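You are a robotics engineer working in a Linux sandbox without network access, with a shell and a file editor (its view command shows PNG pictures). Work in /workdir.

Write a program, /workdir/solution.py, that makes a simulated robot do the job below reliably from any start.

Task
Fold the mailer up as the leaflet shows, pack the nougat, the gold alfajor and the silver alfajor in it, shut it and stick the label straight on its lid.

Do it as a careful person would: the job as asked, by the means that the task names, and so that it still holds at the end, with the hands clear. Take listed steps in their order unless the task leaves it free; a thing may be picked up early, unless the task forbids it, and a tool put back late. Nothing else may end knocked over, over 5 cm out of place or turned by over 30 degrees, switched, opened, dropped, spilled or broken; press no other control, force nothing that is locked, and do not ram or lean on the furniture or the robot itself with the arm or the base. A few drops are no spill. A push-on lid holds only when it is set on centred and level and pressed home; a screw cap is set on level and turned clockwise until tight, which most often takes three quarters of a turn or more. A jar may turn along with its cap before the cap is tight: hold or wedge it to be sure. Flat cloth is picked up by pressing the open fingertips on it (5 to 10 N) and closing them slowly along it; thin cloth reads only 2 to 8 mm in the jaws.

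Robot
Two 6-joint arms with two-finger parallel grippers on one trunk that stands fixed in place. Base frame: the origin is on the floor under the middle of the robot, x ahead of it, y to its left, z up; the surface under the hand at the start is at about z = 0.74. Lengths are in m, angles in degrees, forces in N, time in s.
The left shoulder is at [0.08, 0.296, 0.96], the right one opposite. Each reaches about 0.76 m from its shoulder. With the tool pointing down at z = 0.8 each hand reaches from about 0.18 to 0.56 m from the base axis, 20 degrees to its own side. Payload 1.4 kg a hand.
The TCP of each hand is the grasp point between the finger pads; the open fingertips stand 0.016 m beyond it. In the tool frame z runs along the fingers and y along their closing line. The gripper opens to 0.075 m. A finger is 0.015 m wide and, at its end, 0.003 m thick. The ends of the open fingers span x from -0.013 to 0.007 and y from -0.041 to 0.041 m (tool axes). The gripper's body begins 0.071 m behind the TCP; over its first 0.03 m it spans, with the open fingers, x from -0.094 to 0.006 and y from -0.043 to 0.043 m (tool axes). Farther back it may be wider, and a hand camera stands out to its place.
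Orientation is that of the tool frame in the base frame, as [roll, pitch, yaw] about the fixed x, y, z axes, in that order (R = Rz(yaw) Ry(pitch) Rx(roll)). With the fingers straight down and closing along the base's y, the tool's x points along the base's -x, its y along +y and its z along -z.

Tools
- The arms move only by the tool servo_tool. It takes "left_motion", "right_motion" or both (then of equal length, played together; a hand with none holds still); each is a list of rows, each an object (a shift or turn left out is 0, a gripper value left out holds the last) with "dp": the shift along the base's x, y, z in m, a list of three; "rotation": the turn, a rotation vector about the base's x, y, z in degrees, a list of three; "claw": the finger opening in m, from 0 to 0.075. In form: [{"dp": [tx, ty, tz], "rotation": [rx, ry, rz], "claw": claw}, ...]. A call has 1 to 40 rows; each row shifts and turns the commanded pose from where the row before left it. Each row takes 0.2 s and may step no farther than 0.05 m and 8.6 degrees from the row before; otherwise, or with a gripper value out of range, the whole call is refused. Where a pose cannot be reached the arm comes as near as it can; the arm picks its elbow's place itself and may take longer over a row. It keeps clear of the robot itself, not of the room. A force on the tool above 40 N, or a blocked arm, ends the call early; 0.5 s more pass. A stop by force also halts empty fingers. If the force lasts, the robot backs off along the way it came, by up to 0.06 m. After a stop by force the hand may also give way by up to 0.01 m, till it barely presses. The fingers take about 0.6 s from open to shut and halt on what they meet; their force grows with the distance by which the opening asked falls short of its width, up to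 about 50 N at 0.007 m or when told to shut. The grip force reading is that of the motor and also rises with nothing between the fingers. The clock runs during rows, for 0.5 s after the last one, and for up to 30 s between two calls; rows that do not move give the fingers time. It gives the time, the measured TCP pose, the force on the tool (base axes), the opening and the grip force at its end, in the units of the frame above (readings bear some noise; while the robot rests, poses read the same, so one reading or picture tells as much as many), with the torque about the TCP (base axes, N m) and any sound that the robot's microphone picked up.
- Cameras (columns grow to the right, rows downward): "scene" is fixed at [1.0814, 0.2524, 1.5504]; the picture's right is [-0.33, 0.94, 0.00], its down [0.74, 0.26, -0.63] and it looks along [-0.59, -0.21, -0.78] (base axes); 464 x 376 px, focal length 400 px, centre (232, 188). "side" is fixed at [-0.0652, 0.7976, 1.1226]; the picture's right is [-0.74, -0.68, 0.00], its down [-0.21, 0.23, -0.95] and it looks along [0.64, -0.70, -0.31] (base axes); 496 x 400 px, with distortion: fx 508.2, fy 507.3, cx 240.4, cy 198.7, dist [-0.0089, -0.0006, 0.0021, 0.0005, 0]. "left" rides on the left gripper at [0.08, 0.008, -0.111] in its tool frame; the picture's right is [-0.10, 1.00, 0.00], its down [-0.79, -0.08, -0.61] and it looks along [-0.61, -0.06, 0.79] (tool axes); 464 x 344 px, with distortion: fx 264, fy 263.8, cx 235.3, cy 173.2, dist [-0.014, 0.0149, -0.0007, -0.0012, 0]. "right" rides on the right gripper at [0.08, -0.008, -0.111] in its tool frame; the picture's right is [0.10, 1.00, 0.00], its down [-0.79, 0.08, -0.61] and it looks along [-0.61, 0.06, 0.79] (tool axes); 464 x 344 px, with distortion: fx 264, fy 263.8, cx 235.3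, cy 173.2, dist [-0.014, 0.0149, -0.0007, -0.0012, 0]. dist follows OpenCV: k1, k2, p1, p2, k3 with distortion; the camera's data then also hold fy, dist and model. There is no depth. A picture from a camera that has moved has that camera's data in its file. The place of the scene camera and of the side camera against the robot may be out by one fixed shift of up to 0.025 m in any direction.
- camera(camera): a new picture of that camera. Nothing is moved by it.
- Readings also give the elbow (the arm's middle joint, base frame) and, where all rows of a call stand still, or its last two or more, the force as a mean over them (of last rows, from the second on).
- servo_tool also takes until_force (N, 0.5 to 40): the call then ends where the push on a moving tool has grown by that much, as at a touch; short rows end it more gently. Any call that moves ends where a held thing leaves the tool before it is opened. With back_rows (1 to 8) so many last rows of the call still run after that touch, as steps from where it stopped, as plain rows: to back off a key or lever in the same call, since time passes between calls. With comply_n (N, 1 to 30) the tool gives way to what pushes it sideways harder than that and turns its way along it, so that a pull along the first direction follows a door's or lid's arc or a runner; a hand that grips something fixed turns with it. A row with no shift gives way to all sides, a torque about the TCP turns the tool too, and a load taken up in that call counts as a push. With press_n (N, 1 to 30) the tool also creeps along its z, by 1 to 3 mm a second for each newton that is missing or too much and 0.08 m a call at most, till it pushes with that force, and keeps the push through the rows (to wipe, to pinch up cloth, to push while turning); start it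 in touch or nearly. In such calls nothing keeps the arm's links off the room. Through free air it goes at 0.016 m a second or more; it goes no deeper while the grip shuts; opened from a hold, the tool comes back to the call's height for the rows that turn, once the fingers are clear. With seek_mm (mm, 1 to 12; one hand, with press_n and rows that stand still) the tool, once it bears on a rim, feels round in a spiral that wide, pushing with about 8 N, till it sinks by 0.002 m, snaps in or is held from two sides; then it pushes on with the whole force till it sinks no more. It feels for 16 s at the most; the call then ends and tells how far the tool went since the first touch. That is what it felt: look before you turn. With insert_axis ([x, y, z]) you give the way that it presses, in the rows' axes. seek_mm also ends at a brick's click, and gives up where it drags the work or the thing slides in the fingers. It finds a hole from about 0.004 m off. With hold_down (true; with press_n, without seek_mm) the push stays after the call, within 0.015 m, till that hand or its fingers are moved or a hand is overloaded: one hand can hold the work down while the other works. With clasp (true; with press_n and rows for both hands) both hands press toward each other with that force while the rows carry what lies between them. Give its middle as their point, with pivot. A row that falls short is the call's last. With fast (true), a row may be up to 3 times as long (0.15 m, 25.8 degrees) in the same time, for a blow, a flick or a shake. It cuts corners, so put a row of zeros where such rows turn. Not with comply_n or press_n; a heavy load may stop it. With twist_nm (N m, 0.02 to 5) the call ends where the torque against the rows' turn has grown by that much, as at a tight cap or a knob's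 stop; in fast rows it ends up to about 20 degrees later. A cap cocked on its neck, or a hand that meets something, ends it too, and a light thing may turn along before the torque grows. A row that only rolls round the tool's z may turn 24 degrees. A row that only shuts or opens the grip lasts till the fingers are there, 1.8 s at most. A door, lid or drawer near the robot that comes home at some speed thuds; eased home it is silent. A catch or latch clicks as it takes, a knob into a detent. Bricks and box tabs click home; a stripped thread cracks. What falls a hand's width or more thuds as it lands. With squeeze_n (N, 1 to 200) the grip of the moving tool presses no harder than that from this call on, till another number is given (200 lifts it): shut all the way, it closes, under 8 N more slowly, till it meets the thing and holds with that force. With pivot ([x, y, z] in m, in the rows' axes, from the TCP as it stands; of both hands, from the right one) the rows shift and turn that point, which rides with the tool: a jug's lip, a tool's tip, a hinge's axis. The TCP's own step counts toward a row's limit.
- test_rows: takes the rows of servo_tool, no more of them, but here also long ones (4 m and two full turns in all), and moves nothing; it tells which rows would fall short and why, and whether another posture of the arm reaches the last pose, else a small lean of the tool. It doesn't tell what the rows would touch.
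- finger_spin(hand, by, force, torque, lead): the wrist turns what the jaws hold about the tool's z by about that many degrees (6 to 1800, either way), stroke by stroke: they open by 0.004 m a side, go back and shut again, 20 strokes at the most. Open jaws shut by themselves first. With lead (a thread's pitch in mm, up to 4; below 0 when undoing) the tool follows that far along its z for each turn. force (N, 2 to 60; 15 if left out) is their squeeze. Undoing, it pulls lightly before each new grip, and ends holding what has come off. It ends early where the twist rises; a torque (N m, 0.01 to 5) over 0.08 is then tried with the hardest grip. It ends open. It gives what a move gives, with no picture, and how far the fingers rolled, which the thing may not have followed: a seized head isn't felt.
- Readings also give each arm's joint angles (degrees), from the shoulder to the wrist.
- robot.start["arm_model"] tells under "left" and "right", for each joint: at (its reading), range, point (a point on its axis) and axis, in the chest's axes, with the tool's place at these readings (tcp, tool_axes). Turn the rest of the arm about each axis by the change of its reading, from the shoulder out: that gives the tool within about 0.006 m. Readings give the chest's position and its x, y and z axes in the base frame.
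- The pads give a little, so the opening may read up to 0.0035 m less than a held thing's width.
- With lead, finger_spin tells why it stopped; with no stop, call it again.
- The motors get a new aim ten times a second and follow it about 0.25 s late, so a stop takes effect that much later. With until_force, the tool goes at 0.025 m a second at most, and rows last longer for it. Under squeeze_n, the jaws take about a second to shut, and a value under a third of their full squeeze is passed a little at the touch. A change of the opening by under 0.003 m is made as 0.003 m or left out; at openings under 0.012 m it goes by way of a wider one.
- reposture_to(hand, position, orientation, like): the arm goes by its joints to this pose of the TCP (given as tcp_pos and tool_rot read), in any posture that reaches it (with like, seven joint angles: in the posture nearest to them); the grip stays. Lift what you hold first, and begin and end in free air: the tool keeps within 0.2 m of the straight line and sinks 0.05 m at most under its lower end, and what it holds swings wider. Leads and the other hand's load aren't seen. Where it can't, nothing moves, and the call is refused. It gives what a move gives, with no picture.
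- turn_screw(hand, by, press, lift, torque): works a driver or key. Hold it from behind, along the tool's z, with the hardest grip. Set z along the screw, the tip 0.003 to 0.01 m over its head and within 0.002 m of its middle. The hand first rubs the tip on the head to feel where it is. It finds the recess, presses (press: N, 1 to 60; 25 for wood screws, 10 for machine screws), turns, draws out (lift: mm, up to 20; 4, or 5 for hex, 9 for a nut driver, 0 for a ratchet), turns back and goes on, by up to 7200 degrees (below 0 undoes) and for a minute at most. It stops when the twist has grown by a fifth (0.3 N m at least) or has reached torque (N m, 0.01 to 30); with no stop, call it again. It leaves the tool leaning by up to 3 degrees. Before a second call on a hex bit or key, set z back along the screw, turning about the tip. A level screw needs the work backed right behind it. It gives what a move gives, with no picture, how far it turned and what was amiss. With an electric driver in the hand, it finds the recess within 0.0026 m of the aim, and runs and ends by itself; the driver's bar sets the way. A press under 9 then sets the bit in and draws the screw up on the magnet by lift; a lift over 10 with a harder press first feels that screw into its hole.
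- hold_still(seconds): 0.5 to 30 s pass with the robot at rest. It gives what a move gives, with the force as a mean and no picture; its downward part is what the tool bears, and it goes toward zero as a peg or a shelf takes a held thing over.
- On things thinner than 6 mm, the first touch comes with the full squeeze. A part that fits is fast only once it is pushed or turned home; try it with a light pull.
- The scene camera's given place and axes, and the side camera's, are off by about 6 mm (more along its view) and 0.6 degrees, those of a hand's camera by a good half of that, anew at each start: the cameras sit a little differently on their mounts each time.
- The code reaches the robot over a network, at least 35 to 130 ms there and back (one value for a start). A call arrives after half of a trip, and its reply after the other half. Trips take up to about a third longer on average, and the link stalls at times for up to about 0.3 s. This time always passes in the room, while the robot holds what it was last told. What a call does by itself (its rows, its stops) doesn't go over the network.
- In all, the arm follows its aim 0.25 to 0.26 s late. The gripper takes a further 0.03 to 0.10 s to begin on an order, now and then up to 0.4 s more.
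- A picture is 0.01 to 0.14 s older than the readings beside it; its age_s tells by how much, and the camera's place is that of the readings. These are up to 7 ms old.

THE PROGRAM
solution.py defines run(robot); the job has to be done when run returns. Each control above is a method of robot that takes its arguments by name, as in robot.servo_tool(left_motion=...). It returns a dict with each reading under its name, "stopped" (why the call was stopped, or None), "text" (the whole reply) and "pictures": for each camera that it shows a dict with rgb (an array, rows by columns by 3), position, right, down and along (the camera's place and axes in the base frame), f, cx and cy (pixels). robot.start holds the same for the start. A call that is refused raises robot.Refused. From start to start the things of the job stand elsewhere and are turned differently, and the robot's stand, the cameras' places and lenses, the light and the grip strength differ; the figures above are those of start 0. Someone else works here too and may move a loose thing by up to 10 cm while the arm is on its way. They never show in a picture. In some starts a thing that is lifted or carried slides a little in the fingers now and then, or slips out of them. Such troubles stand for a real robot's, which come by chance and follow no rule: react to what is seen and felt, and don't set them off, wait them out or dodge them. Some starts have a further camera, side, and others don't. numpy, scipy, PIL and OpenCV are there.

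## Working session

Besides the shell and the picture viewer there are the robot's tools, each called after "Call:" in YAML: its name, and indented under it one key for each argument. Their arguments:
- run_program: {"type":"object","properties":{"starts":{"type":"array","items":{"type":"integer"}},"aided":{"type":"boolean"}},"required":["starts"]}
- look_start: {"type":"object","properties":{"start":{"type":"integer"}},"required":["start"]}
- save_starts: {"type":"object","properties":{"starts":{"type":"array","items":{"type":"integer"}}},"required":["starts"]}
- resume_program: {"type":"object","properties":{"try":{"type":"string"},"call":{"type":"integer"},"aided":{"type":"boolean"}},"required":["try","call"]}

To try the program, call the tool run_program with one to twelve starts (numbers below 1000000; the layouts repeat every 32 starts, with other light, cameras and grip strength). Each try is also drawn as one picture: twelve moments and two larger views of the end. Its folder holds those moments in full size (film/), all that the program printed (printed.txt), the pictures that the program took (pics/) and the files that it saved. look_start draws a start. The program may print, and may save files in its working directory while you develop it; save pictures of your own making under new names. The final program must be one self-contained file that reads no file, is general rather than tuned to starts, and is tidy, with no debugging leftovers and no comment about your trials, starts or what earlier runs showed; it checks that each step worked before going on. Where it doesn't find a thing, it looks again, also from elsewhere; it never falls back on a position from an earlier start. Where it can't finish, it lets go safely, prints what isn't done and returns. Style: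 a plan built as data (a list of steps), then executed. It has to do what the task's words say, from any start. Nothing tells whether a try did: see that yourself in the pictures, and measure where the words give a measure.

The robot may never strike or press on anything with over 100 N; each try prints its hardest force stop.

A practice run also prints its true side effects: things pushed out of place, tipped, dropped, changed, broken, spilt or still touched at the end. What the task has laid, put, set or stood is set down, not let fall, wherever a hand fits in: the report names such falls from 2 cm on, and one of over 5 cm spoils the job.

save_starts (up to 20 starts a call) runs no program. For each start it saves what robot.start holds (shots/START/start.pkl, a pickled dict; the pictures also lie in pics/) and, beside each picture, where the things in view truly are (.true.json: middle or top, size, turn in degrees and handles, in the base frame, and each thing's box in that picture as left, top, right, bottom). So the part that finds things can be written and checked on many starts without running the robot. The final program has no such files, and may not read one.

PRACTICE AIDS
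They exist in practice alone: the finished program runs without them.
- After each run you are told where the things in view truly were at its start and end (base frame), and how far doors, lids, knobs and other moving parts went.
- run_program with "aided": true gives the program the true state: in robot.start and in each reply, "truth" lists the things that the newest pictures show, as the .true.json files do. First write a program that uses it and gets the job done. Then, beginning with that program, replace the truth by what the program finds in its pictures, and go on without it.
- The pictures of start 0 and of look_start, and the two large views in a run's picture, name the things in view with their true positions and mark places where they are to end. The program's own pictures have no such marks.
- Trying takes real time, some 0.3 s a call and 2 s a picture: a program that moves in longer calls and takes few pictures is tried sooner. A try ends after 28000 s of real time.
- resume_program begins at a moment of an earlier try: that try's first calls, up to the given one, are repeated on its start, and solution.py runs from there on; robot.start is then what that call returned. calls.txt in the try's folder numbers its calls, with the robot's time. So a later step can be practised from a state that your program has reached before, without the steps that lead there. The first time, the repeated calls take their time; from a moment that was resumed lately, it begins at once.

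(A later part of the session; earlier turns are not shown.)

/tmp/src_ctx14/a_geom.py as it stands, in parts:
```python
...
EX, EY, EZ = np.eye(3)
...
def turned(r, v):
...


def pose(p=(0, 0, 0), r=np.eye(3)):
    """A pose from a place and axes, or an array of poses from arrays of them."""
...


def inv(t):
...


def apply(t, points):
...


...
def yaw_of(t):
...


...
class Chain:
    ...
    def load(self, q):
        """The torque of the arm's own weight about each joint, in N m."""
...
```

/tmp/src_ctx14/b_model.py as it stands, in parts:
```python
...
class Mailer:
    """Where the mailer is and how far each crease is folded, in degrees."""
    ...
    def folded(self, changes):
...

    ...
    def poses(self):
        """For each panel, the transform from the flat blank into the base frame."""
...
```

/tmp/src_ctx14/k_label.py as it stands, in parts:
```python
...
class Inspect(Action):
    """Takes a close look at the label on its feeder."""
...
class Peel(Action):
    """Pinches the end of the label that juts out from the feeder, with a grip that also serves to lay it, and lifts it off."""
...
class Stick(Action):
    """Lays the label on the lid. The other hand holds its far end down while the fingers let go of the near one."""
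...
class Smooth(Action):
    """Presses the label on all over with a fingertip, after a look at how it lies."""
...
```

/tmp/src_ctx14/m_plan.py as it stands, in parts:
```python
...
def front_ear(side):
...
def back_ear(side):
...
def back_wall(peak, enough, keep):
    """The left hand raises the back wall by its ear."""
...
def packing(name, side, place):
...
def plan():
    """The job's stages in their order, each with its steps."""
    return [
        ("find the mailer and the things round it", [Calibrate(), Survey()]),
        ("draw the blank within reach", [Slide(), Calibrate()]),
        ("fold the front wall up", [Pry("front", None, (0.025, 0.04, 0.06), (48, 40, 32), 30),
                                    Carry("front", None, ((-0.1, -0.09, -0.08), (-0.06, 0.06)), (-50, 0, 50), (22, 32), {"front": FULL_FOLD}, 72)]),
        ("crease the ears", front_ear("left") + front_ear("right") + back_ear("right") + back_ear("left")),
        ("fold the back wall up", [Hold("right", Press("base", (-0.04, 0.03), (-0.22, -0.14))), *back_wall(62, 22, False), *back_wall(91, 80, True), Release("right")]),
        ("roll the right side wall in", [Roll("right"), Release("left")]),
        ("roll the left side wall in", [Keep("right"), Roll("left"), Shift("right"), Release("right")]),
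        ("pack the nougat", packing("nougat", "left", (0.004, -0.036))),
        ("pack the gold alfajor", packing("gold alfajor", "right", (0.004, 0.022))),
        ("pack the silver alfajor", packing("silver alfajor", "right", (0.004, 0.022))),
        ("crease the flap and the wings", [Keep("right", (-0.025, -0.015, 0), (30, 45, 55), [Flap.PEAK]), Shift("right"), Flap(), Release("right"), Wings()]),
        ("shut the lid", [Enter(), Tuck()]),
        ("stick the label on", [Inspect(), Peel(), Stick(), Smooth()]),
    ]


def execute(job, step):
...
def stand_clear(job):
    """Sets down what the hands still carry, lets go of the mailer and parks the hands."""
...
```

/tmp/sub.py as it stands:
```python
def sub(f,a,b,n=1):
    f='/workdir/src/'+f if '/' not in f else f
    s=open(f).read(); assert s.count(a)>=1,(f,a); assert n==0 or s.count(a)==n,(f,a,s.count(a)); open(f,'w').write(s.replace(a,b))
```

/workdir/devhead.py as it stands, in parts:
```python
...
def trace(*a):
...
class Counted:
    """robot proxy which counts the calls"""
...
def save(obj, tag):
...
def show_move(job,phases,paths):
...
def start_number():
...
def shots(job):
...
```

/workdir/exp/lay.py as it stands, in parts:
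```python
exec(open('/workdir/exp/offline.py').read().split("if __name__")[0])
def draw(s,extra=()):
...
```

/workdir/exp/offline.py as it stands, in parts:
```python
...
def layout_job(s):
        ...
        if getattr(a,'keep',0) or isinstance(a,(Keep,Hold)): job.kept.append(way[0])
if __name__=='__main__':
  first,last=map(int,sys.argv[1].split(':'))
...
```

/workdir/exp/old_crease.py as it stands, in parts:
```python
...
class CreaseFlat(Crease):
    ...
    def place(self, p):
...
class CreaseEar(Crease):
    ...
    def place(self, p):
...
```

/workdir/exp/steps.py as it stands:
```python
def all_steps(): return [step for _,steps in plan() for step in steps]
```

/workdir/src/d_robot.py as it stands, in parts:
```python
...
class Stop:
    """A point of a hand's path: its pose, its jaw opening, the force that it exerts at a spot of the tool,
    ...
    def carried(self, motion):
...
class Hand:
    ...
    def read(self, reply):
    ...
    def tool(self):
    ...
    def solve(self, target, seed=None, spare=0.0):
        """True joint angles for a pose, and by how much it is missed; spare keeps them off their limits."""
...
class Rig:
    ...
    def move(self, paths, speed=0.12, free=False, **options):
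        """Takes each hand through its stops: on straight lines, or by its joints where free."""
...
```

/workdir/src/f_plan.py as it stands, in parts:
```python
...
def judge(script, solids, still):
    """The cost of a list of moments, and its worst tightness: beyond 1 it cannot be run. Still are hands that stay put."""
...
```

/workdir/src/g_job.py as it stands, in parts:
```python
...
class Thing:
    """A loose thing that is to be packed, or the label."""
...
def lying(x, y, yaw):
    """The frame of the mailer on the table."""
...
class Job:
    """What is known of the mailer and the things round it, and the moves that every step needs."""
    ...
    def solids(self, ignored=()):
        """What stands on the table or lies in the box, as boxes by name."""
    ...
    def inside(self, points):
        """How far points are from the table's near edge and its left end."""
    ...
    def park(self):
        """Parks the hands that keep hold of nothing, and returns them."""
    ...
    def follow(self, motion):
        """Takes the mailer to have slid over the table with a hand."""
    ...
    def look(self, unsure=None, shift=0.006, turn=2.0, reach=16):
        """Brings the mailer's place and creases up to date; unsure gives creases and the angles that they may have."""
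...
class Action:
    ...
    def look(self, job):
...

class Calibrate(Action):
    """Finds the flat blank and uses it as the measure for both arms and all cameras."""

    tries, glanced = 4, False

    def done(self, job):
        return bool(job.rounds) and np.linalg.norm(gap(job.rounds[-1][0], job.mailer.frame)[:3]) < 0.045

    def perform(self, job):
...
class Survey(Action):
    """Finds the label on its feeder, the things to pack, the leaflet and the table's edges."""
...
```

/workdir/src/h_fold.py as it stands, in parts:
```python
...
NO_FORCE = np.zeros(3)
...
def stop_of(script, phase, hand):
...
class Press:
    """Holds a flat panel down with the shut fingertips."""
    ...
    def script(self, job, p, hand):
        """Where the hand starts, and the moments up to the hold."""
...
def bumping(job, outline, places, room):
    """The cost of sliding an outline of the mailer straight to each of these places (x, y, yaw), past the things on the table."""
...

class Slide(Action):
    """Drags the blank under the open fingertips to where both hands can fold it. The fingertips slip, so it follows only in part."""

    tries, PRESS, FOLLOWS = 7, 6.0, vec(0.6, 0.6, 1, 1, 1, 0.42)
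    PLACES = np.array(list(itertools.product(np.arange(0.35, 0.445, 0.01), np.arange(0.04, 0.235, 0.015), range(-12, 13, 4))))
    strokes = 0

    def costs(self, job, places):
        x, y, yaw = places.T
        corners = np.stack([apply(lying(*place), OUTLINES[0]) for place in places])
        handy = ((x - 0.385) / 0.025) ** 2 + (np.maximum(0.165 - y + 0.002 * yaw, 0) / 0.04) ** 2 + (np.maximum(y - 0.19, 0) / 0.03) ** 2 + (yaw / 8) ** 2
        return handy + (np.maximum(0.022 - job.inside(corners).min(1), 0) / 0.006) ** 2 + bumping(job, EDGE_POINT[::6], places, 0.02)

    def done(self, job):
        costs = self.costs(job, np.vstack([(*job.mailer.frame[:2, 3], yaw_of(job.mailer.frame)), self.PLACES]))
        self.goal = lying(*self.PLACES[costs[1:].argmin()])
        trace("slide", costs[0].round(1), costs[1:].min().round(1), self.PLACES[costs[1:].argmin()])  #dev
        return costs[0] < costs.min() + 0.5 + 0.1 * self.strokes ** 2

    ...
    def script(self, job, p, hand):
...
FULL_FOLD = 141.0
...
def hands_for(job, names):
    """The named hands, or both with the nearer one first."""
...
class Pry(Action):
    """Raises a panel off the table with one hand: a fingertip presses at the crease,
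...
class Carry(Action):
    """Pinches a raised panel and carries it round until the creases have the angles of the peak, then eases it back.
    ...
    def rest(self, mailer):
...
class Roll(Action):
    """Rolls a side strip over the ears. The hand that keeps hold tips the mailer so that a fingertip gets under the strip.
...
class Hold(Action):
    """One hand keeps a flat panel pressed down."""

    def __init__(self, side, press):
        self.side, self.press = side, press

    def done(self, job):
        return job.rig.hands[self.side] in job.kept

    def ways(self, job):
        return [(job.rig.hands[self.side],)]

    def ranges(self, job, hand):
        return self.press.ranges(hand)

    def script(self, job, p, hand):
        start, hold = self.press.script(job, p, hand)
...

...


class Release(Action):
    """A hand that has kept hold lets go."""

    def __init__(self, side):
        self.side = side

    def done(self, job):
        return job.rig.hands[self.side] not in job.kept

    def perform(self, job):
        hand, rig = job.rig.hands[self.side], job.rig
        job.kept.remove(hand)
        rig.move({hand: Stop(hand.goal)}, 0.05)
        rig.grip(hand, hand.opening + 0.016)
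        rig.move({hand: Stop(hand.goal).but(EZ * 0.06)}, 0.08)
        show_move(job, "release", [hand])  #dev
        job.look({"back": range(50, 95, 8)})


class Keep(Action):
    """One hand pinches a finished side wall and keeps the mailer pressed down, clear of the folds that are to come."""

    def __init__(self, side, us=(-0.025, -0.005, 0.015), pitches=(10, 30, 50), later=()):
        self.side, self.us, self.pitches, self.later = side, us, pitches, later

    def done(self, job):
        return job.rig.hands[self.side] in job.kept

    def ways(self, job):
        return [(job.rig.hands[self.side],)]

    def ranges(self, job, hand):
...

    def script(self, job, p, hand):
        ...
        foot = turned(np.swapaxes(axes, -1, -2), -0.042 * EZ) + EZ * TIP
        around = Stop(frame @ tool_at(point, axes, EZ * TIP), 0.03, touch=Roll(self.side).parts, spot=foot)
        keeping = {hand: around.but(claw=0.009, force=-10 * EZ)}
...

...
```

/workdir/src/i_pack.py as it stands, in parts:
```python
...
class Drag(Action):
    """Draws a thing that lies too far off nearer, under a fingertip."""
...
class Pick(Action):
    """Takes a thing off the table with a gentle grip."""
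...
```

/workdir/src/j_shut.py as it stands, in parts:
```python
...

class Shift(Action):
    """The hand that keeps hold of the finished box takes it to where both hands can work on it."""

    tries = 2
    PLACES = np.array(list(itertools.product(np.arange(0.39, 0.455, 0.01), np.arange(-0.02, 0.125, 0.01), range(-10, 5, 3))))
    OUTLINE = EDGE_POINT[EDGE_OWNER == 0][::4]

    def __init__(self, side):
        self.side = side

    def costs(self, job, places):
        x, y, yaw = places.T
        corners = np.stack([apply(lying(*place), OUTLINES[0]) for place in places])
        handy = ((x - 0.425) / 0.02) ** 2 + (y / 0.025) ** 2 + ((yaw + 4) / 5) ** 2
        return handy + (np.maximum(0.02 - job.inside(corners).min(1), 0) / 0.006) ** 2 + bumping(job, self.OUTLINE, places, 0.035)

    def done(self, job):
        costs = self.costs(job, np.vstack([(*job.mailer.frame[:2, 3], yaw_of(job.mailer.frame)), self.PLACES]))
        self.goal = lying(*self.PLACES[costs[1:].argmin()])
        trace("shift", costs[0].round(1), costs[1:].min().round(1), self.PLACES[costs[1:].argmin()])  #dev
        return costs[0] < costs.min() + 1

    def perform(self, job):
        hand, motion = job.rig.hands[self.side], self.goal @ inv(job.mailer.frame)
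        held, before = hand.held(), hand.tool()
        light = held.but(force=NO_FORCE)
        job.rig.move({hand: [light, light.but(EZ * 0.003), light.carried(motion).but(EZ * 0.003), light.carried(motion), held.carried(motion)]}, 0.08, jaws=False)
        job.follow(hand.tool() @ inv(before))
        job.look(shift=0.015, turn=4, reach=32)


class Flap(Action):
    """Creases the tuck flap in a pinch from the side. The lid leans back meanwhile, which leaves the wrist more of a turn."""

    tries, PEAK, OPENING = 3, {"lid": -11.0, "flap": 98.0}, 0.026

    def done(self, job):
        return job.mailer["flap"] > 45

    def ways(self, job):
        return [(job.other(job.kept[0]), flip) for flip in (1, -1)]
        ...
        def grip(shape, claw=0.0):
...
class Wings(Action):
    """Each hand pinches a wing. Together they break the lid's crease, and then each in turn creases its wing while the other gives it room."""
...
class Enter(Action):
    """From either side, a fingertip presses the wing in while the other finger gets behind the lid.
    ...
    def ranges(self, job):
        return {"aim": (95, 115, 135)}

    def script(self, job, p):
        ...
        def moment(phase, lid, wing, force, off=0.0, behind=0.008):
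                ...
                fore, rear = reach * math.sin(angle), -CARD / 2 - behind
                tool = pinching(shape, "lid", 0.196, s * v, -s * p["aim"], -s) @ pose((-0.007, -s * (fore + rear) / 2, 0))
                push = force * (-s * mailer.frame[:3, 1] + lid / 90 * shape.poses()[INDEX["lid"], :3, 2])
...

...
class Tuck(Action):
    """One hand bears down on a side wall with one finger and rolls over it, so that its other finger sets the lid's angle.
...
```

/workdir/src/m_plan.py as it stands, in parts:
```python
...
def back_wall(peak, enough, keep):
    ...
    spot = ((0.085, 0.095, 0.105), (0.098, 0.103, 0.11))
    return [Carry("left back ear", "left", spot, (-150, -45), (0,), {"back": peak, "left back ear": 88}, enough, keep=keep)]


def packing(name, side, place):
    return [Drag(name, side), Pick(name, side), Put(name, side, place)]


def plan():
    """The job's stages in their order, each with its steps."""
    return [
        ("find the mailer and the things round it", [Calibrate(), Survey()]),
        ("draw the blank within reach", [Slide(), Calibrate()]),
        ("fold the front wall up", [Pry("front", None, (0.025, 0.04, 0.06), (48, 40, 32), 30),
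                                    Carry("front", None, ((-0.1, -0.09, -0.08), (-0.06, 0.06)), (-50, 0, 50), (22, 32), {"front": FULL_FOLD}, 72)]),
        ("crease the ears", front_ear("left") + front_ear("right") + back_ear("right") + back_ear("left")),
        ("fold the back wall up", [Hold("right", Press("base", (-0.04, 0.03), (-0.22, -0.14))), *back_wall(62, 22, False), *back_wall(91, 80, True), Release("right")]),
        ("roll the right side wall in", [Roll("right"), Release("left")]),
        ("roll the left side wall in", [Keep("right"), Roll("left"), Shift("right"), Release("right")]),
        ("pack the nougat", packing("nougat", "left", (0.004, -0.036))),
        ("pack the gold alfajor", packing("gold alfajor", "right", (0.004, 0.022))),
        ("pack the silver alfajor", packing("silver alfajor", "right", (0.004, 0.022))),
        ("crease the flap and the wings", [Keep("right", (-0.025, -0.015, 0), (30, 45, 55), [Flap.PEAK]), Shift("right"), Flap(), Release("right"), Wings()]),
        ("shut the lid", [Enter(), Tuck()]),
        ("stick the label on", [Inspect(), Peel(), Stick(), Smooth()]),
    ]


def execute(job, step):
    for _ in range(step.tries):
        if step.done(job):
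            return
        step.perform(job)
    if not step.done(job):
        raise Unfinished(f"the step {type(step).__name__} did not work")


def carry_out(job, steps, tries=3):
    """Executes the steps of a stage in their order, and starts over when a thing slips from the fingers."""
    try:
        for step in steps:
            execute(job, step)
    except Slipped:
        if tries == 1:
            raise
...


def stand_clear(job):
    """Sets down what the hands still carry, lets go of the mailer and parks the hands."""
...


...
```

View /workdir/v/a.png

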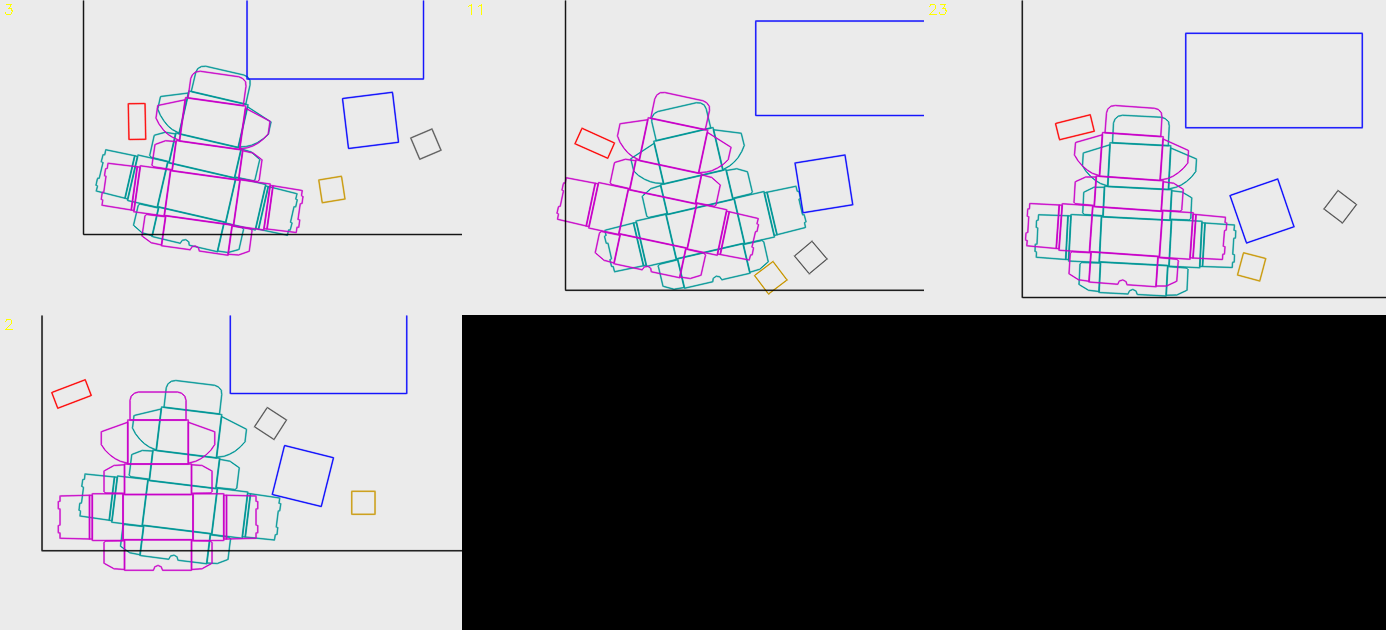

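```bash
cd /workdir; cp -r src /tmp/src_ctx15; cat > /tmp/e1.py <<'EOF'
exec(open('/tmp/sub.py').read())
s=open('/workdir/src/j_shut.py').read()
a=s.index('class Shift(Action):'); b=s.index('class Flap(Action):')
open('/workdir/src/j_shut.py','w').write(s[:a]+s[b:])
s=open('/workdir/src/h_fold.py').read()
a=s.index('class Release(Action):'); b=s.index('class Keep(Action):')
s=s[:a]+'''class Release(Action):
    """The named hands let go of the mailer."""

    def __init__(self, names="right left"):
        self.names = names

    def done(self, job):
        return not set(hands_for(job, self.names)) & set(job.kept)

    def perform(self, job):
        hand, rig = next(hand for hand in hands_for(job, self.names) if hand in job.kept), job.rig
        job.kept.remove(hand)
        rig.move({hand: Stop(hand.goal)}, 0.05)
        rig.grip(hand, hand.opening + 0.016)
        rig.move({hand: Stop(hand.goal).but(EZ * 0.06)}, 0.08)
        show_move(job, "release", [hand])  #dev
        job.look({"back": range(50, 95, 8)})


'''+s[b:]+'''

class Shift(Action):
    """The hand that keeps hold takes the mailer as near to a liked place (x, y, yaw) as the table's edges and the things on it allow.
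    Wanted is a thing and a side: that arm's way to it is left free."""

    tries = 2
    PLACES = np.array(list(itertools.product(np.arange(0.37, 0.455, 0.01), np.arange(-0.03, 0.195, 0.01), range(-10, 5, 3))))

    def __init__(self, liked=(0.425, 0.01, -4), wanted=(None, None), slack=1.0):
        self.liked, self.wanted, self.slack = liked, wanted, slack

    def costs(self, job, places):
        mailer, (name, side) = job.mailer, self.wanted
        frames, outline = lying(*places.T), apply(inv(mailer.frame) @ mailer.poses()[EDGE_OWNER], EDGE_POINT)[::6]
        cost = (((places - self.liked) / (0.02, 0.025, 5)) ** 2).sum(1) + overhanging(job, places) + bumping(job, outline[outline[:, 2] < 0.03], places, 0.035)
        if name in job.things:
            end = job.things[name].frame[:3, 3]
            way = apply(np.linalg.inv(frames)[:, None], np.linspace(end, job.rig.hands[side].chain.points[0], 30)[:18])
            clear = cKDTree(outline[:, :2]).query(way[..., :2])[0].min(1)
            cost += (np.maximum(0.08 - clear, 0) / 0.015) ** 2
        return cost

    def gain(self, job):
        """Chooses the goal, and tells how much better it is than the present place."""
        costs = self.costs(job, np.vstack([(*job.mailer.frame[:2, 3], yaw_of(job.mailer.frame)), self.PLACES]))
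        self.goal = lying(*self.PLACES[costs[1:].argmin()])
        trace("shift", costs[0].round(1), costs[1:].min().round(1), self.PLACES[costs[1:].argmin()])  #dev
        return costs[0] - costs.min()

    def done(self, job):
        return self.gain(job) < self.slack

    def perform(self, job):
        hand, motion = job.kept[0], self.goal @ inv(job.mailer.frame)
        held, before = hand.held(), hand.tool()
        light = held.but(force=NO_FORCE)
        job.rig.move({hand: [light, light.but(EZ * 0.003), light.carried(motion).but(EZ * 0.003), light.carried(motion), held.carried(motion)]}, 0.08, jaws=False)
        job.follow(hand.tool() @ inv(before))
        job.look(shift=0.015, turn=4, reach=32)


class Move(Action):
    """Takes hold of the box, shifts it and lets go, if its place is much worse than it could be."""

    tries = 2

    def __init__(self, shift):
        self.shift = shift

    def done(self, job):
        return self.shift.gain(job) < 7

    def perform(self, job):
        for step in (Keep(), self.shift, Release()):
            execute(job, step)
'''
open('/workdir/src/h_fold.py','w').write(s)
sub('h_fold.py','''    def __init__(self, side, us=(-0.025, -0.005, 0.015), pitches=(10, 30, 50), later=()):
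        self.side, self.us, self.pitches, self.later = side, us, pitches, later

    def done(self, job):
        return job.rig.hands[self.side] in job.kept

    def ways(self, job):
        return [(job.rig.hands[self.side],)]
''','''    def __init__(self, names="right left", us=(-0.025, -0.005, 0.015), pitches=(10, 30, 50), later=()):
        self.names, self.us, self.pitches, self.later = names, us, pitches, later

    def done(self, job):
        return bool(job.kept)

    def ways(self, job):
        return [(hand,) for hand in hands_for(job, self.names)]
''')
sub('h_fold.py','touch=Roll(self.side).parts','touch=Roll(hand.name).parts')
sub('h_fold.py','''class Slide(Action):''','''def overhanging(job, places):
    """The cost of the mailer's base being near the table's edges at each of these places."""
    corners = apply(lying(*places.T)[:, None], OUTLINES[0])
    return (np.maximum(0.022 - job.inside(corners).min(1), 0) / 0.006) ** 2


class Slide(Action):''')
sub('h_fold.py','''    strokes = 0

    def costs(self, job, places):
        x, y, yaw = places.T
        corners = np.stack([apply(lying(*place), OUTLINES[0]) for place in places])
        handy = ((x - 0.385) / 0.025) ** 2''','''
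    def __init__(self, slack=0.5):
        self.slack, self.strokes = slack, 0

    def costs(self, job, places):
        x, y, yaw = places.T
        handy = ((x - 0.393) / 0.025) ** 2''')
sub('h_fold.py','''handy + (np.maximum(0.022 - job.inside(corners).min(1), 0) / 0.006) ** 2 + bumping''','''handy + overhanging(job, places) + bumping''')
sub('h_fold.py','costs.min() + 0.5 + 0.1','costs.min() + self.slack + 0.1')
sub('h_fold.py','''    """One hand keeps a flat panel pressed down."""''','''    """One hand keeps the side strip pressed down, if that still lies flat."""''')
sub('h_fold.py','''    def done(self, job):
        return job.rig.hands[self.side] in job.kept

    def ways(self, job):
        return [(job.rig.hands[self.side],)]

    def ranges(self, job, hand):
        return self.press''','''    def done(self, job):
        return job.rig.hands[self.side] in job.kept or job.mailer[self.side + " outer"] > 10

    def ways(self, job):
        return [(job.rig.hands[self.side],)]

    def ranges(self, job, hand):
        return self.press''')
s=open('/workdir/src/m_plan.py').read()
a=s.index('def execute(job, step):'); b=s.index('def carry_out(')
ex=s[a:b]; s=s[:a]+s[b:]
a=s.index('def packing('); b=s.index('def stand_clear(')
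s=s[:a]+'''def packing(name, side, place):
    return [Move(Shift(wanted=(name, side))), Drag(name, side), Pick(name, side), Put(name, side, place)]


def plan():
    """The job's stages in their order, each with its steps."""
    return [
        ("find the mailer and the things round it", [Calibrate(), Survey()]),
        ("draw the blank within reach", [Slide(), Calibrate()]),
        ("fold the front wall up", [Slide(8), Pry("front", None, (0.025, 0.04, 0.06), (48, 40, 32), 42),
                                    Carry("front", "right left", ((-0.105, -0.09, -0.08), (-0.06, 0.06)), (-65, 0, 65), (22, 32), {"front": FULL_FOLD}, 72)]),
        ("crease the ears", [Slide(8), *front_ear("left"), *front_ear("right"), *back_ear("right"), *back_ear("left")]),
        ("fold the back wall up and roll the right side wall in", [Hold("right", Press("base", (-0.04, 0.03), (-0.22, -0.14))), back_wall(62, 22, False),
                                                                   back_wall(91, 80, True), Release("right"), Roll("right"), Release()]),
        ("roll the left side wall in", [Keep("right"), Shift((0.39, 0.165, 0), slack=4), Roll("left")]),
        ("bring the box before the robot", [Keep(), Shift(wanted=("nougat", "left")), Release()]),
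        ("pack the nougat", packing("nougat", "left", (0.004, -0.036))),
        ("pack the gold alfajor", packing("gold alfajor", "right", (0.004, 0.022))),
        ("pack the silver alfajor", packing("silver alfajor", "right", (0.004, 0.022))),
        ("crease the flap", [Move(Shift()), Keep(us=(-0.025, -0.015, 0), pitches=(30, 45, 55), later=[Flap.PEAK]), Shift(), Flap(), Release()]),
        ("crease the wings", [Move(Shift()), Wings()]),
        ("lead the wings into the box", [Move(Shift()), Enter()]),
        ("tuck the flap in and shut the lid", [Tuck()]),
        ("lay the label on the lid", [Inspect(), Peel(), Stick()]),
        ("press the label on", [Smooth()]),
    ]


def carry_out(job, steps, tries=3):
    """Executes the steps of a stage in their order. After a mishap the hands let go of the mailer and the stage starts over with a fresh look."""
    try:
        for step in steps:
            execute(job, step)
    except Unfinished:
        if tries == 1:
            raise
        start_over(job)
        carry_out(job, steps, tries - 1)


def start_over(job):
    execute(job, Release())
    if job.rounds:
        job.park()
        job.look(shift=0.02, turn=5, reach=32)


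'''+s[b:]
s=s.replace('''    return [Carry("left back ear", "left", spot, (-150, -45), (0,), {"back": peak, "left back ear": 88}, enough, keep=keep)]''','''    return Carry("left back ear", "left", spot, (-150, -45), (0,), {"back": peak, "left back ear": 88}, enough, keep=keep)''')
open('/workdir/src/m_plan.py','w').write(s)
sub('g_job.py','class Calibrate(Action):',ex+'class Calibrate(Action):')
EOF
python3 /tmp/e1.py; sed -n 1,75p src/a_geom.py
cat > exp/drive.py <<'EOF'
FORCE=globals().get('FORCE',())
def run(robot):
    global LOG
    LOG=open('log.txt','w'); cv2.setNumThreads(1)
    STEPS=all_steps(); BEGIN=[]
    for _,steps in plan(): BEGIN+=[len(BEGIN)]*len(steps)
    if FROM is None:
        job=Job(Rig(Counted(robot))); k=0
    else:
        job=load(robot,'/workdir/runs/%s_start%d/state_%s.pkl'%(FROM[0],start_number(),FROM[1])); k=globals().get('FIRST') or int(FROM[1].rstrip('x'))
    if globals().get('PARK'): job.park(); save(job,'parked')
    mishaps={}; again=False
    while k<min(UNTIL,len(STEPS)):
        WATCH[:]=[getattr(STEPS[k],'name','')]; trace('STEP',k,type(STEPS[k]).__name__)
        try:
            if again: again=False; start_over(job)
            if k in FORCE: STEPS[k].done(job); STEPS[k].perform(job)
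            execute(job,STEPS[k])
        except Unfinished as e:
            trace('UNFINISHED',k,e); print('UNFINISHED',k,type(STEPS[k]).__name__,e); save(job,'u%d'%k)
            mishaps[BEGIN[k]]=mishaps.get(BEGIN[k],0)+1
            if mishaps[BEGIN[k]]<3: k=BEGIN[k]; again=True; continue
            shots(job); break
        except Exception:
            import traceback; trace(traceback.format_exc()); print(traceback.format_exc()[-700:]); shots(job); break
        k+=1; save(job,str(k))
    if k==len(STEPS): stand_clear(job); shots(job)
    print('reached',k,'sim %.0f real %.0f cpu %.0f'%(job.rig.reply['time'],time.time()-T0,time.process_time()))
EOF
```

```text
import copy
import itertools
import math
from collections import namedtuple

import cv2
import numpy as np
from scipy.ndimage import maximum_filter, uniform_filter
from scipy.optimize import least_squares
from scipy.spatial.transform import Rotation

# ---------------------------------------------------------------- geometry

EX, EY, EZ = np.eye(3)


def vec(*a):
    return np.array(a, float)


def unit(v):
    v = np.asarray(v, float)
    return v / max(np.linalg.norm(v), 1e-12)


def skew(v):
    return np.array([[0, -v[2], v[1]], [v[2], 0, -v[0]], [-v[1], v[0], 0]])


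def rot_exp(v):
    """Rotation matrix of a rotation vector in radians."""
    angle = math.sqrt(v[0] * v[0] + v[1] * v[1] + v[2] * v[2])
    if angle < 1e-12:
        return np.eye(3)
    k = skew(v) / angle
    return np.eye(3) + math.sin(angle) * k + (1 - math.cos(angle)) * (k @ k)


def rot_log(r):
    return cv2.Rodrigues(np.ascontiguousarray(r))[0].ravel() if np.trace(r) < 2.99 else \
        0.5 * vec(r[2, 1] - r[1, 2], r[0, 2] - r[2, 0], r[1, 0] - r[0, 1])


def rot(axis, degrees):
    """Rotation about an axis, or an array of them for an array of angles."""
    k, angle = skew(unit(axis)), np.radians(degrees)[..., None, None]
    return np.eye(3) + np.sin(angle) * k + (1 - np.cos(angle)) * (k @ k)


def turned(r, v):
    return (r @ np.asarray(v, float)[..., None])[..., 0]


def pose(p=(0, 0, 0), r=np.eye(3)):
    """A pose from a place and axes, or an array of poses from arrays of them."""
    p = np.asarray(p, float)
    t = np.zeros(np.broadcast_shapes(p.shape[:-1], r.shape[:-2]) + (4, 4))
    t[..., :3, :3], t[..., :3, 3], t[..., 3, 3] = r, p, 1
    return t


def inv(t):
    return pose(-t[:3, :3].T @ t[:3, 3], t[:3, :3].T)


def apply(t, points):
    return np.asarray(points, float) @ t[:3, :3].T + t[:3, 3]


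def turn_about(point, axis, degrees):
    r = rot(axis, degrees)
    return pose(point - turned(r, point), r)


def gap(a, b):
```

```bash
cd /workdir; sed -n 75,143p src/b_model.py; grep -n "EDGE_OWNER" src/*.py
```

```text
    for value, outline in [(i, PANELS[n][3]) for i, n in enumerate(NAMES)] + [(255, s) for s in SLOTS]:
        cv2.fillPoly(image, [np.round((np.array(outline) - MAP_ORIGIN) / MAP_STEP * 8).astype(np.int32)], value, shift=3)
    return image.astype(np.int8)


PANEL_MAP = panel_map()


def outline_samples(step=0.004):
    """Points along every panel's outline: panel number, point and outward normal in the flat blank."""
    owner, points, normals = [], [], []
    for i, outline, inward in [(i, PANELS[n][3], 1) for i, n in enumerate(NAMES)] + [(0, s, -1) for s in SLOTS]:
        corners = np.array(outline)
        following = np.roll(corners, -1, 0)
        sense = inward * np.sign(np.sum(corners[:, 0] * following[:, 1] - corners[:, 1] * following[:, 0]))
        for a, b in zip(corners, following):
            count = int(np.linalg.norm(b - a) / step)
            along = unit(b - a)
            for k in range(count):
                owner.append(i)
                points.append([*(a + (b - a) * (k + 0.5) / count), 0])
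                normals.append([sense * along[1], -sense * along[0], 0])
    return np.array(owner), np.array(points), np.array(normals)


EDGE_OWNER, EDGE_POINT, EDGE_NORMAL = outline_samples()


class Mailer:
    """Where the mailer is and how far each crease is folded, in degrees."""

    def __init__(self, frame, angles=None):
        self.frame = frame
        self.angles = np.zeros(len(NAMES)) if angles is None else np.array(angles, float)

    def __getitem__(self, name):
        return self.angles[INDEX[name]]

    def folded(self, changes):
        other = Mailer(self.frame.copy(), self.angles)
        for name, angle in changes.items():
            other.angles[INDEX[name]] = angle
        return other

    def moved(self, motion):
        return Mailer(motion @ self.frame, self.angles)

    def poses(self):
        """For each panel, the transform from the flat blank into the base frame."""
        out = [self.frame]
        for i in range(1, len(NAMES)):
            out.append(out[PARENT[i]] @ turn_about(CREASE_POINT[i], CREASE_AXIS[i], self.angles[i]))
        return np.array(out)

    def point(self, panel, u, v, w=0.0):
        return apply(self.poses()[INDEX[panel]], (u, v, w))


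def cast(poses, eye, targets):
    """For rays from the eye through the targets: the first panel met (-1 for none) and how far along."""
    first, reach = np.full(len(targets), -1), np.full(len(targets), np.inf)
    for i, panel in enumerate(poses):
        origin = (eye - panel[:3, 3]) @ panel[:3, :3]
        rays = (targets - eye) @ panel[:3, :3]
        t = -origin[2] / np.where(np.abs(rays[:, 2]) < 1e-9, 1e-9, rays[:, 2])
        cell = np.clip(np.round((origin[:2] + t[:, None] * rays[:, :2] - MAP_ORIGIN) / MAP_STEP), 0, (880, 980)).astype(int)
        hit = (PANEL_MAP[cell[:, 1], cell[:, 0]] == i) & (t > 0) & (t < reach)
        first[hit], reach[hit] = i, t[hit]
    return first, reach
src/b_model.py:100:EDGE_OWNER, EDGE_POINT, EDGE_NORMAL = outline_samples()
src/c_vision.py:108:    turned = poses[EDGE_OWNER, :3, :3]
src/c_vision.py:109:    points = np.einsum("nij,nj->ni", turned, EDGE_POINT) + poses[EDGE_OWNER, :3, 3]
src/c_vision.py:119:        a[keep] for a in (EDGE_OWNER, points, pixels, depth, across, outward, face))
src/h_fold.py:524:        frames, outline = lying(*places.T), apply(inv(mailer.frame) @ mailer.poses()[EDGE_OWNER], EDGE_POINT)[::6]
```

```bash
cd /workdir; cat > /tmp/e2.py <<'EOF'
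exec(open('/tmp/sub.py').read())
sub('a_geom.py','from scipy.spatial.transform','from scipy.spatial import cKDTree\nfrom scipy.spatial.transform')
sub('h_fold.py','''    corners = apply(lying(*places.T)[:, None], OUTLINES[0])
''','''    frames = lying(*places.T)[:, None]
    corners = turned(frames[..., :3, :3], OUTLINES[0]) + frames[..., :3, 3]
''')
sub('h_fold.py','''        mailer, (name, side) = job.mailer, self.wanted
        frames, outline = lying(*places.T), apply(inv(mailer.frame) @ mailer.poses()[EDGE_OWNER], EDGE_POINT)[::6]
''','''        (name, side), frames, panels = self.wanted, lying(*places.T), Mailer(np.eye(4), job.mailer.angles).poses()[EDGE_OWNER]
        outline = (turned(panels[:, :3, :3], EDGE_POINT) + panels[:, :3, 3])[::6]
''')
sub('h_fold.py','''            end = job.things[name].frame[:3, 3]
            way = apply(np.linalg.inv(frames)[:, None], np.linspace(end, job.rig.hands[side].chain.points[0], 30)[:18])
            clear = cKDTree(outline[:, :2]).query(way[..., :2])[0].min(1)
''','''            way = np.linspace(job.things[name].frame[:3, 3], job.rig.hands[side].chain.points[0], 30)[:18]
            clear = cKDTree(outline[:, :2]).query(((way - frames[:, None, :3, 3]) @ frames[:, :3, :3])[..., :2])[0].min(1)
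''')
EOF
python3 /tmp/e2.py
cat > /tmp/dryall.py <<'EOF'
exec(open('/workdir/exp/offline.py').read().split("if __name__")[0])
import sys
QUIET=True
trace=lambda *a: None
def put_hands(job,sc):
    for m in sc:
        if m.phase=='later': continue
        job.mailer=m.mailer
        for h,st in m.stops.items(): h.motor=h.solve(st.tool)[0]-h.offset; h.goal=st.tool; h.claw=float(st.claw); h.load=st.load(); h.touch=st.touch
def shift(job,a):
    M=a.goal@inv(job.mailer.frame); job.mailer=Mailer(a.goal,job.mailer.angles)
    for h in job.kept: h.goal=M@h.goal; h.motor=h.solve(h.goal)[0]-h.offset
    return '%s(%.2f %.2f %.0f)'%(type(a).__name__,*a.goal[:2,3],yaw_of(a.goal))
def dry_step(job,a,skip=False):
    nm=type(a).__name__
    if isinstance(a,(Calibrate,Survey,Smooth,Stick,Inspect)): return
    if isinstance(a,Release): job.kept=[h for h in job.kept if h.name not in a.names]; return
    if isinstance(a,(Slide,Shift)): return None if a.done(job) else shift(job,a)
    if isinstance(a,Move):
        if a.done(job): return
        r=dry_step(job,Keep()); r+=' Move'+shift(job,a.shift); job.kept=[]; return r
    if isinstance(a,Drag):
        out=[]
        while not a.done(job) and len(out)<5:
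            w=job.plan(a)[0]; job.things[a.name].frame=pose(a.way(job,job.rig.hands[a.side]))@job.things[a.name].frame; out.append('%.2f'%w)
        return 'Drag '+','.join(out) if out else None
    if a.done(job): return
    if skip and isinstance(a,(Pry,Carry)) and not getattr(a,'keep',0):
        job.mailer=job.mailer.folded({a.panel:a.enough+4}) if isinstance(a,Pry) else a.rest(job.mailer); return
    worst,p,way=job.plan(a); sc=a.script(job,p,*way)
    if worst>VERB:
        globals()['trace']=print; print('>>',nm,getattr(a,'panel',''),[getattr(w,'name',w) for w in way],{k:round(v,3) for k,v in p.items()}); judge.verbose=worst-0.1; judge(sc,job.solids(a.ignores),job.kept); judge.verbose=False; globals()['trace']=lambda *a: None
    if isinstance(a,Pick):
        h=way[0]; h.grip=inv(stop_of(sc,'around',h).tool)@job.things[a.name].frame; h.carries=job.things.pop(a.name)
    if isinstance(a,Put):
        h=way[0]; job.packed[a.name]=Thing(a.name,job.rest(h.carries,a.place)); h.carries=None
    put_hands(job,sc)
    if isinstance(a,Pry): job.mailer=job.mailer.folded({a.panel:a.enough+4})
    if isinstance(a,Enter): job.mailer=job.mailer.folded({'lid':30,**dict.fromkeys(WINGS,88)})
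    if getattr(a,'keep',0) or isinstance(a,(Keep,Hold)): job.kept.append(way[0])
    return '%s%s %.2f%s'%(nm[:5],way[0].name[0] if way else '',worst,'!' if worst>1 else '')
VERB=1.05
if __name__=='__main__':
  skip=sys.argv[1]=='skip'
  for s in map(int,sys.argv[2:]):
    job=layout_job(s); out=[dry_step(job,a,skip) for a in all_steps()]
    print('L',s,' '.join(o for o in out if o),flush=True)
EOF
(time python3 /tmp/dryall.py all 3 2 > /tmp/d1.txt 2>&1) & python3 /tmp/dryall.py all 11 23 > /tmp/d2.txt 2>&1; wait; cat /tmp/d1.txt /tmp/d2.txt
```

```text
>> Pry right back ear ['right', -1, 38] {'side': np.float64(0.173), 'along': np.float64(0.075), 'pitch': np.float64(9.042), 'end pitch': np.float64(40.0)}
  key roll ['right'] [(0.0, 0), (0.0, 0), (1.76, 56)] ['r:front']
>> Carry right back ear ['left', 1, 32] {'u': np.float64(0.075), 'v': np.float64(-0.105), 'aim': np.float64(62.231)}
  key fold ['left'] [(0.0, 0), (0.0, 0), (1.65, 55)] ['l:front']
>> Roll  ['right', 22] {'low u': np.float64(0.011), 'u': np.float64(0.025), 'low pitch': np.float64(17.453), 'pitch': np.float64(47.0), 'low roll': np.float64(58.629), 'roll': np.float64(47.569)}
  key shut ['right'] [(0.0, 0), (0.0, 0), (0.73, 14), (1.25, 26), (0.04, 39)] ['r:right inner', 'l:left front ear']
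  key down ['right'] [(0.0, 0), (0.0, 0), (0.82, 19), (1.25, 26), (0.05, 39)] ['r:right outer', 'l:left front ear']
  key leave ['right'] [(0.0, 0), (0.0, 0), (0.41, 34), (1.25, 26), (0.05, 39)] ['l:left front ear']
  key leave ['right'] [(0.0, 0), (0.0, 0), (0.46, 34), (1.25, 26), (0.0, 0)] ['l:left front ear']
L 3 Slide(0.43 0.07 -8) Pryr 0.03 Carryr 0.25 Carryl 0.25 Carryl 0.25 Pryr 1.76! Carryl 1.65! Pryl 0.60 Carryl 0.98 Holdr 0.00 Carryl 0.88 Carryl 1.04! Rollr 1.25! Keepr 0.07 Shift(0.42 0.16 -1) Rolll 0.86 Shift(0.43 0.01 -4) Pickl 0.00 Putl 0.77 Pickr 0.00 Putr 0.79 Pickr 0.00 Putr 0.30 Keepr 0.74 Flapl 0.37 Wings 0.29 Enter 0.49 Tuckl 0.61 Peelr 0.20
>> Pick  ['right'] {'turn': np.float64(40.826), 'pitch': np.float64(24.0)}
  key around ['right'] [(0.0, 0), (0.0, 0), (1.26, 55)] ['r:label feeder']
L 2 Slide(0.42 0.18 0) Pryl 0.13 Carryr 0.59 Carryl 0.25 Carryl 0.25 Pryl 0.01 Carryl 0.44 Pryl 0.00 Carryl 0.25 Holdr 0.00 Carryl 0.42 Carryl 0.80 Rollr 0.97 Keepr 0.07 Rolll 0.82 Shift(0.43 0.02 -4) Drag 0.00,0.00 Pickl 0.00 Putl 0.77 Pickr 0.00 Putr 0.81 Drag 0.98,0.91,1.76,1.27,1.22 Pickr 1.26! Putr 0.76 Keepr 0.74 Flapl 0.39 Wings 0.41 Enter 0.71 Tuckl 0.61 Peelr 0.24
>> Enter  [] {'aim': np.float64(113.296)}
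  key leave ['left', 'right'] [(0.0, 0), (0.0, 0), (0.11, 3), (0.0, 0), (0.0, 0), (1.72, 56), (0.0, 0)] ['r:label feeder']
L 11 Slide(0.38 0.08 -12) Pryl 0.26 Carryr 0.25 Carryl 0.25 Carryl 0.25 Pryl 0.01 Carryl 0.57 Pryl 0.00 Carryl 0.25 Holdr 0.00 Carryl 0.43 Carryl 0.79 Rollr 0.97 Keepr 0.18 Shift(0.39 0.16 -1) Rolll 0.82 Shift(0.42 0.01 -4) Drag 0.00 Pickl 0.52 Putl 0.78 Drag 1.06 Pickr 0.00 Putr 0.80 Pickr 0.00 Putr 0.33 Keepr 0.74 Flapl 0.56 Wings 0.76 Enter 1.72! Tuckl 0.60 Peelr 0.50
>> Flap  ['right', 1] {'u': np.float64(0.28), 'v': np.float64(-0.014), 'aim': np.float64(110.0)}
  key fold ['right'] [(1.39, 3), (0.0, 0), (0.25, 21), (0.0, 0)] []
>> Peel  ['right', 1, 0] {'aim': np.float64(61.354), 'dip': np.float64(27.611), 'v': np.float64(0.004), 'slope': np.float64(22.0), 'heading': np.float64(15.577), 'pitch': np.float64(13.849), 'roll': np.float64(-11.152)}
  key later ['right'] [(1.5, 3), (0.0, 0), (0.92, 42), (0.0, 0), (0.0, 0)] ['r:label feeder']
L 23 Slide(0.35 0.07 -4) Pryl 0.43 Carryl 0.89 Carryl 0.25 Carryl 0.29 Pryl 0.03 Carryl 0.70 Pryl 0.17 Carryl 0.36 Holdr 0.00 Carryl 0.25 Carryl 0.61 Rollr 1.01! Keepr 0.73 Shift(0.39 0.16 -1) Rolll 0.82 Shift(0.42 0.00 -4) Pickl 0.00 Putl 0.77 Pickr 0.62 Putr 0.77 Pickr 0.00 Putr 0.32 Keepl 0.74 Flapr 1.39! Wings 1.00! Enter 0.94 Tuckl 0.61 Peelr 1.50!
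real	2m26.760s
user	2m20.020s
sys	0m5.365s
```

```bash
cd /workdir; cat > /tmp/e3.py <<'EOF'
exec(open('/tmp/sub.py').read())
sub('j_shut.py','''        return {"aim": (95, 115, 135)}''','''        return {side + " aim": (95, 115, 138) for side in SIDES}''')
sub('j_shut.py','''-s * p["aim"], -s) @ pose(''','''-s * p[side + " aim"], -s) @ pose(''')
sub('m_plan.py','''Keep(us=(-0.025, -0.015, 0), pitches=(30, 45, 55), later=[Flap.PEAK])''','''Keep("right", (-0.025, -0.015, 0), (30, 45, 55), [Flap.PEAK])''')
EOF
python3 /tmp/e3.py; sed -n 75,125p src/a_geom.py
cat > /tmp/s3.py <<'EOF'
exec(open('/tmp/dryall.py').read().split("if __name__=='__main__':\n  skip")[0])
VERB=9
BOX={n:90 for n in NAMES[1:]}
for s in range(32):
    job=layout_job(s); print(s,job.label[:2,3].round(2),round(yaw_of(job.label)),end='; ')
print()
job=layout_job(23); job.things={}
for x,y,yaw in [(0.42,0,-4),(0.45,0,-4),(0.42,0.04,-4),(0.45,0.04,-4),(0.42,0.0,-10),(0.42,0,4),(0.45,0.03,4),(0.39,0.03,4)]:
    job.mailer=Mailer(lying(x,y,yaw)).folded(BOX); w,p,way=job.plan(Peel()); print(x,y,yaw,'%.2f'%w,[getattr(w,'name',w) for w in way],{k:round(float(v),2) for k,v in p.items()},flush=True)
EOF
cat > /tmp/s4.py <<'EOF'
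exec(open('/tmp/dryall.py').read().split("if __name__=='__main__':\n  skip")[0])
for s in map(int,sys.argv[1:]):
    S=[st for _,st in plan()]; job=layout_job(s)
    steps=S[1]+S[3][3:]+S[2]+S[3][:3]+S[4][:3]
    print('L',s,' '.join(o for o in [dry_step(job,a) for a in steps] if o),flush=True)
EOF
python3 /tmp/s3.py > /tmp/d1.txt 2>&1 & python3 /tmp/s4.py 3 23 2 11 > /tmp/d2.txt 2>&1; wait; cat /tmp/d1.txt /tmp/d2.txt
```

```text
def gap(a, b):
    """Shift and rotation vector that lead from pose a to pose b."""
    return np.r_[b[:3, 3] - a[:3, 3], rot_log(b[:3, :3] @ a[:3, :3].T)]


def nudge(t, d):
    return pose(t[:3, 3] + d[:3], rot_exp(d[3:]) @ t[:3, :3])


def yaw_of(t):
    return math.degrees(math.atan2(t[1, 0], t[0, 0]))


def wrap(degrees, period=360.0):
    return (degrees + period / 2) % period - period / 2


DOWN = np.diag([-1.0, 1.0, -1.0])


class Chain:
    """Kinematics of one arm, from the model that the robot gives; angles in radians."""

    JOINTS = [0, 1, 3, 4, 5, 6]

    def __init__(self, model, chest):
        self.at = np.radians(model["at"])[self.JOINTS]
        self.low, self.high = np.radians(model["range"])[self.JOINTS].T
        self.points = np.array(model["point"])[self.JOINTS] + chest
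        self.axes = np.array([unit(a) for a in np.array(model["axis"])[self.JOINTS]])
        u, _, vt = np.linalg.svd(np.array(model["tool_axes"]).T)
        self.tool = pose(np.array(model["tcp"]) + chest, u @ vt)
        wrist = self.points[5] + self.axes[5] * ((self.points[4] - self.points[5]) @ self.axes[5])
        self.wrist = apply(inv(self.tool), wrist)
        self.bones = np.linalg.norm(np.diff([*self.points[1:4], wrist], axis=0), axis=1)
        self.sense = np.where([1, 0, 0, 0, 1, 1], -self.axes[0, 2], 1)
        self.zero = np.zeros(6)
        self.zero = self.at - self.postures(self.tool)[0]

    def postures(self, tools):
        """Joint angles for an array of poses, with the places of shoulder, elbow and both wrist motors.
        Beyond the arm's reach the elbow's angle goes on falling."""
        x, y, z = np.moveaxis(tools[..., :3, :3], -1, 0)
        wrist = tools[..., :3, 3] + turned(tools[..., :3, :3], self.wrist)
        azimuth = np.arctan2(wrist[..., 1] - self.points[0, 1], wrist[..., 0] - self.points[0, 0])
        ahead = np.stack([np.cos(azimuth), np.sin(azimuth), 0 * azimuth], -1)
        aside = np.cross(EZ, ahead)
        pitch = np.arctan2((z * ahead).sum(-1), -z[..., 2])
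        along = ahead * np.sin(pitch)[..., None] - EZ * np.cos(pitch)[..., None]
        shoulder = self.points[0] * (1, 1, 0) + EZ * self.points[1, 2] + ahead * np.linalg.norm((self.points[1] - self.points[0])[:2])
0 [ 0.53 -0.09] -4; 1 [ 0.52 -0.28] -2; 2 [ 0.48 -0.16] -14; 3 [ 0.57 -0.34] 7; 4 [ 0.49 -0.22] 11; 5 [ 0.45 -0.14] -19; 6 [ 0.43 -0.19] 17; 7 [ 0.51 -0.24] 14; 8 [ 0.52 -0.28] -31; 9 [ 0.55 -0.21] 10; 10 [ 0.42 -0.39] 14; 11 [ 0.42 -0.32] 9; 12 [ 0.48 -0.13] 12; 13 [ 0.51 -0.17] 18; 14 [ 0.55 -0.16] -3; 15 [ 0.5  -0.35] 19; 16 [ 0.5  -0.31] -23; 17 [ 0.47 -0.3 ] -20; 18 [ 0.53 -0.09] -10; 19 [ 0.41 -0.24] 1; 20 [ 0.59 -0.22] 10; 21 [ 0.5  -0.21] -8; 22 [ 0.45 -0.35] 1; 23 [ 0.36 -0.27] 19; 24 [ 0.48 -0.24] -17; 25 [ 0.54 -0.15] 1; 26 [ 0.41 -0.41] 8; 27 [ 0.48 -0.35] 19; 28 [ 0.41 -0.25] -10; 29 [ 0.44 -0.28] 24; 30 [ 0.56 -0.32] -17; 31 [ 0.53 -0.27] 0; 
0.42 0 -4 1.74 ['right', 1, 0] {'aim': 21.02, 'dip': 30.0, 'v': -0.01, 'slope': 21.67, 'heading': -137.0, 'pitch': 32.0, 'roll': 27.75}
0.45 0 -4 1.17 ['right', 1, 0] {'aim': 56.91, 'dip': 29.56, 'v': -0.0, 'slope': 22.0, 'heading': 16.16, 'pitch': 9.32, 'roll': -11.94}
0.42 0.04 -4 1.44 ['right', 1, 0] {'aim': 66.15, 'dip': 26.24, 'v': -0.0, 'slope': 21.99, 'heading': 26.97, 'pitch': 8.22, 'roll': -9.18}
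0.45 0.04 -4 1.08 ['right', 1, 0] {'aim': 64.98, 'dip': 28.82, 'v': -0.0, 'slope': 22.0, 'heading': 13.83, 'pitch': 10.58, 'roll': -8.95}
0.42 0.0 -10 1.72 ['right', 1, 0] {'aim': 25.34, 'dip': 30.0, 'v': -0.01, 'slope': 21.25, 'heading': 17.96, 'pitch': -1.04, 'roll': -18.7}
0.42 0 4 1.45 ['right', 1, 0] {'aim': 60.25, 'dip': 24.74, 'v': -0.01, 'slope': 22.0, 'heading': 5.29, 'pitch': 4.74, 'roll': -16.72}
0.45 0.03 4 1.13 ['right', 1, 0] {'aim': 58.16, 'dip': 29.82, 'v': 0.0, 'slope': 21.52, 'heading': 6.09, 'pitch': 11.71, 'roll': -14.87}
0.39 0.03 4 1.26 ['right', 1, 0] {'aim': 63.34, 'dip': 23.28, 'v': -0.0, 'slope': 22.0, 'heading': -140.0, 'pitch': 19.31, 'roll': 21.0}
L 3 Slide(0.43 0.07 -8) Pryr 0.03 Carryl 0.25 Pryl 0.00 Carryl 0.25 Pryr 0.01 Carryr 0.68 Carryl 0.25 Carryl 0.25 Holdr 0.00 Carryl 0.88 Carryl 1.04!
L 23 Slide(0.35 0.07 -4) Pryl 0.01 Carryl 0.25 Pryl 0.01 Carryl 0.25 Pryl 0.73 Carryr 0.87 Carryl 0.25 Carryr 0.25 Holdr 0.00 Carryl 0.25 Carryl 0.60
>> Carry front ['right', -1, 32] {'u': np.float64(-0.105), 'v': np.float64(-0.019), 'aim': np.float64(56.543)}
  key fold ['right'] [(0.0, 0), (0.0, 0), (1.11, 48)] ['r:right back ear']
L 2 Slide(0.42 0.18 0) Pryl 0.00 Carryl 0.25 Pryl 0.01 Carryl 0.25 Pryl 0.11 Carryr 1.11! Carryl 0.25 Carryl 0.41 Holdr 0.00 Carryl 0.45 Carryl 0.79
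L 11 Slide(0.38 0.08 -12) Pryl 0.01 Carryl 0.25 Pryl 0.00 Carryl 0.25 Pryl 0.26 Carryr 0.25 Carryl 0.25 Carryl 0.25 Holdr 0.00 Carryl 0.41 Carryl 0.78
```

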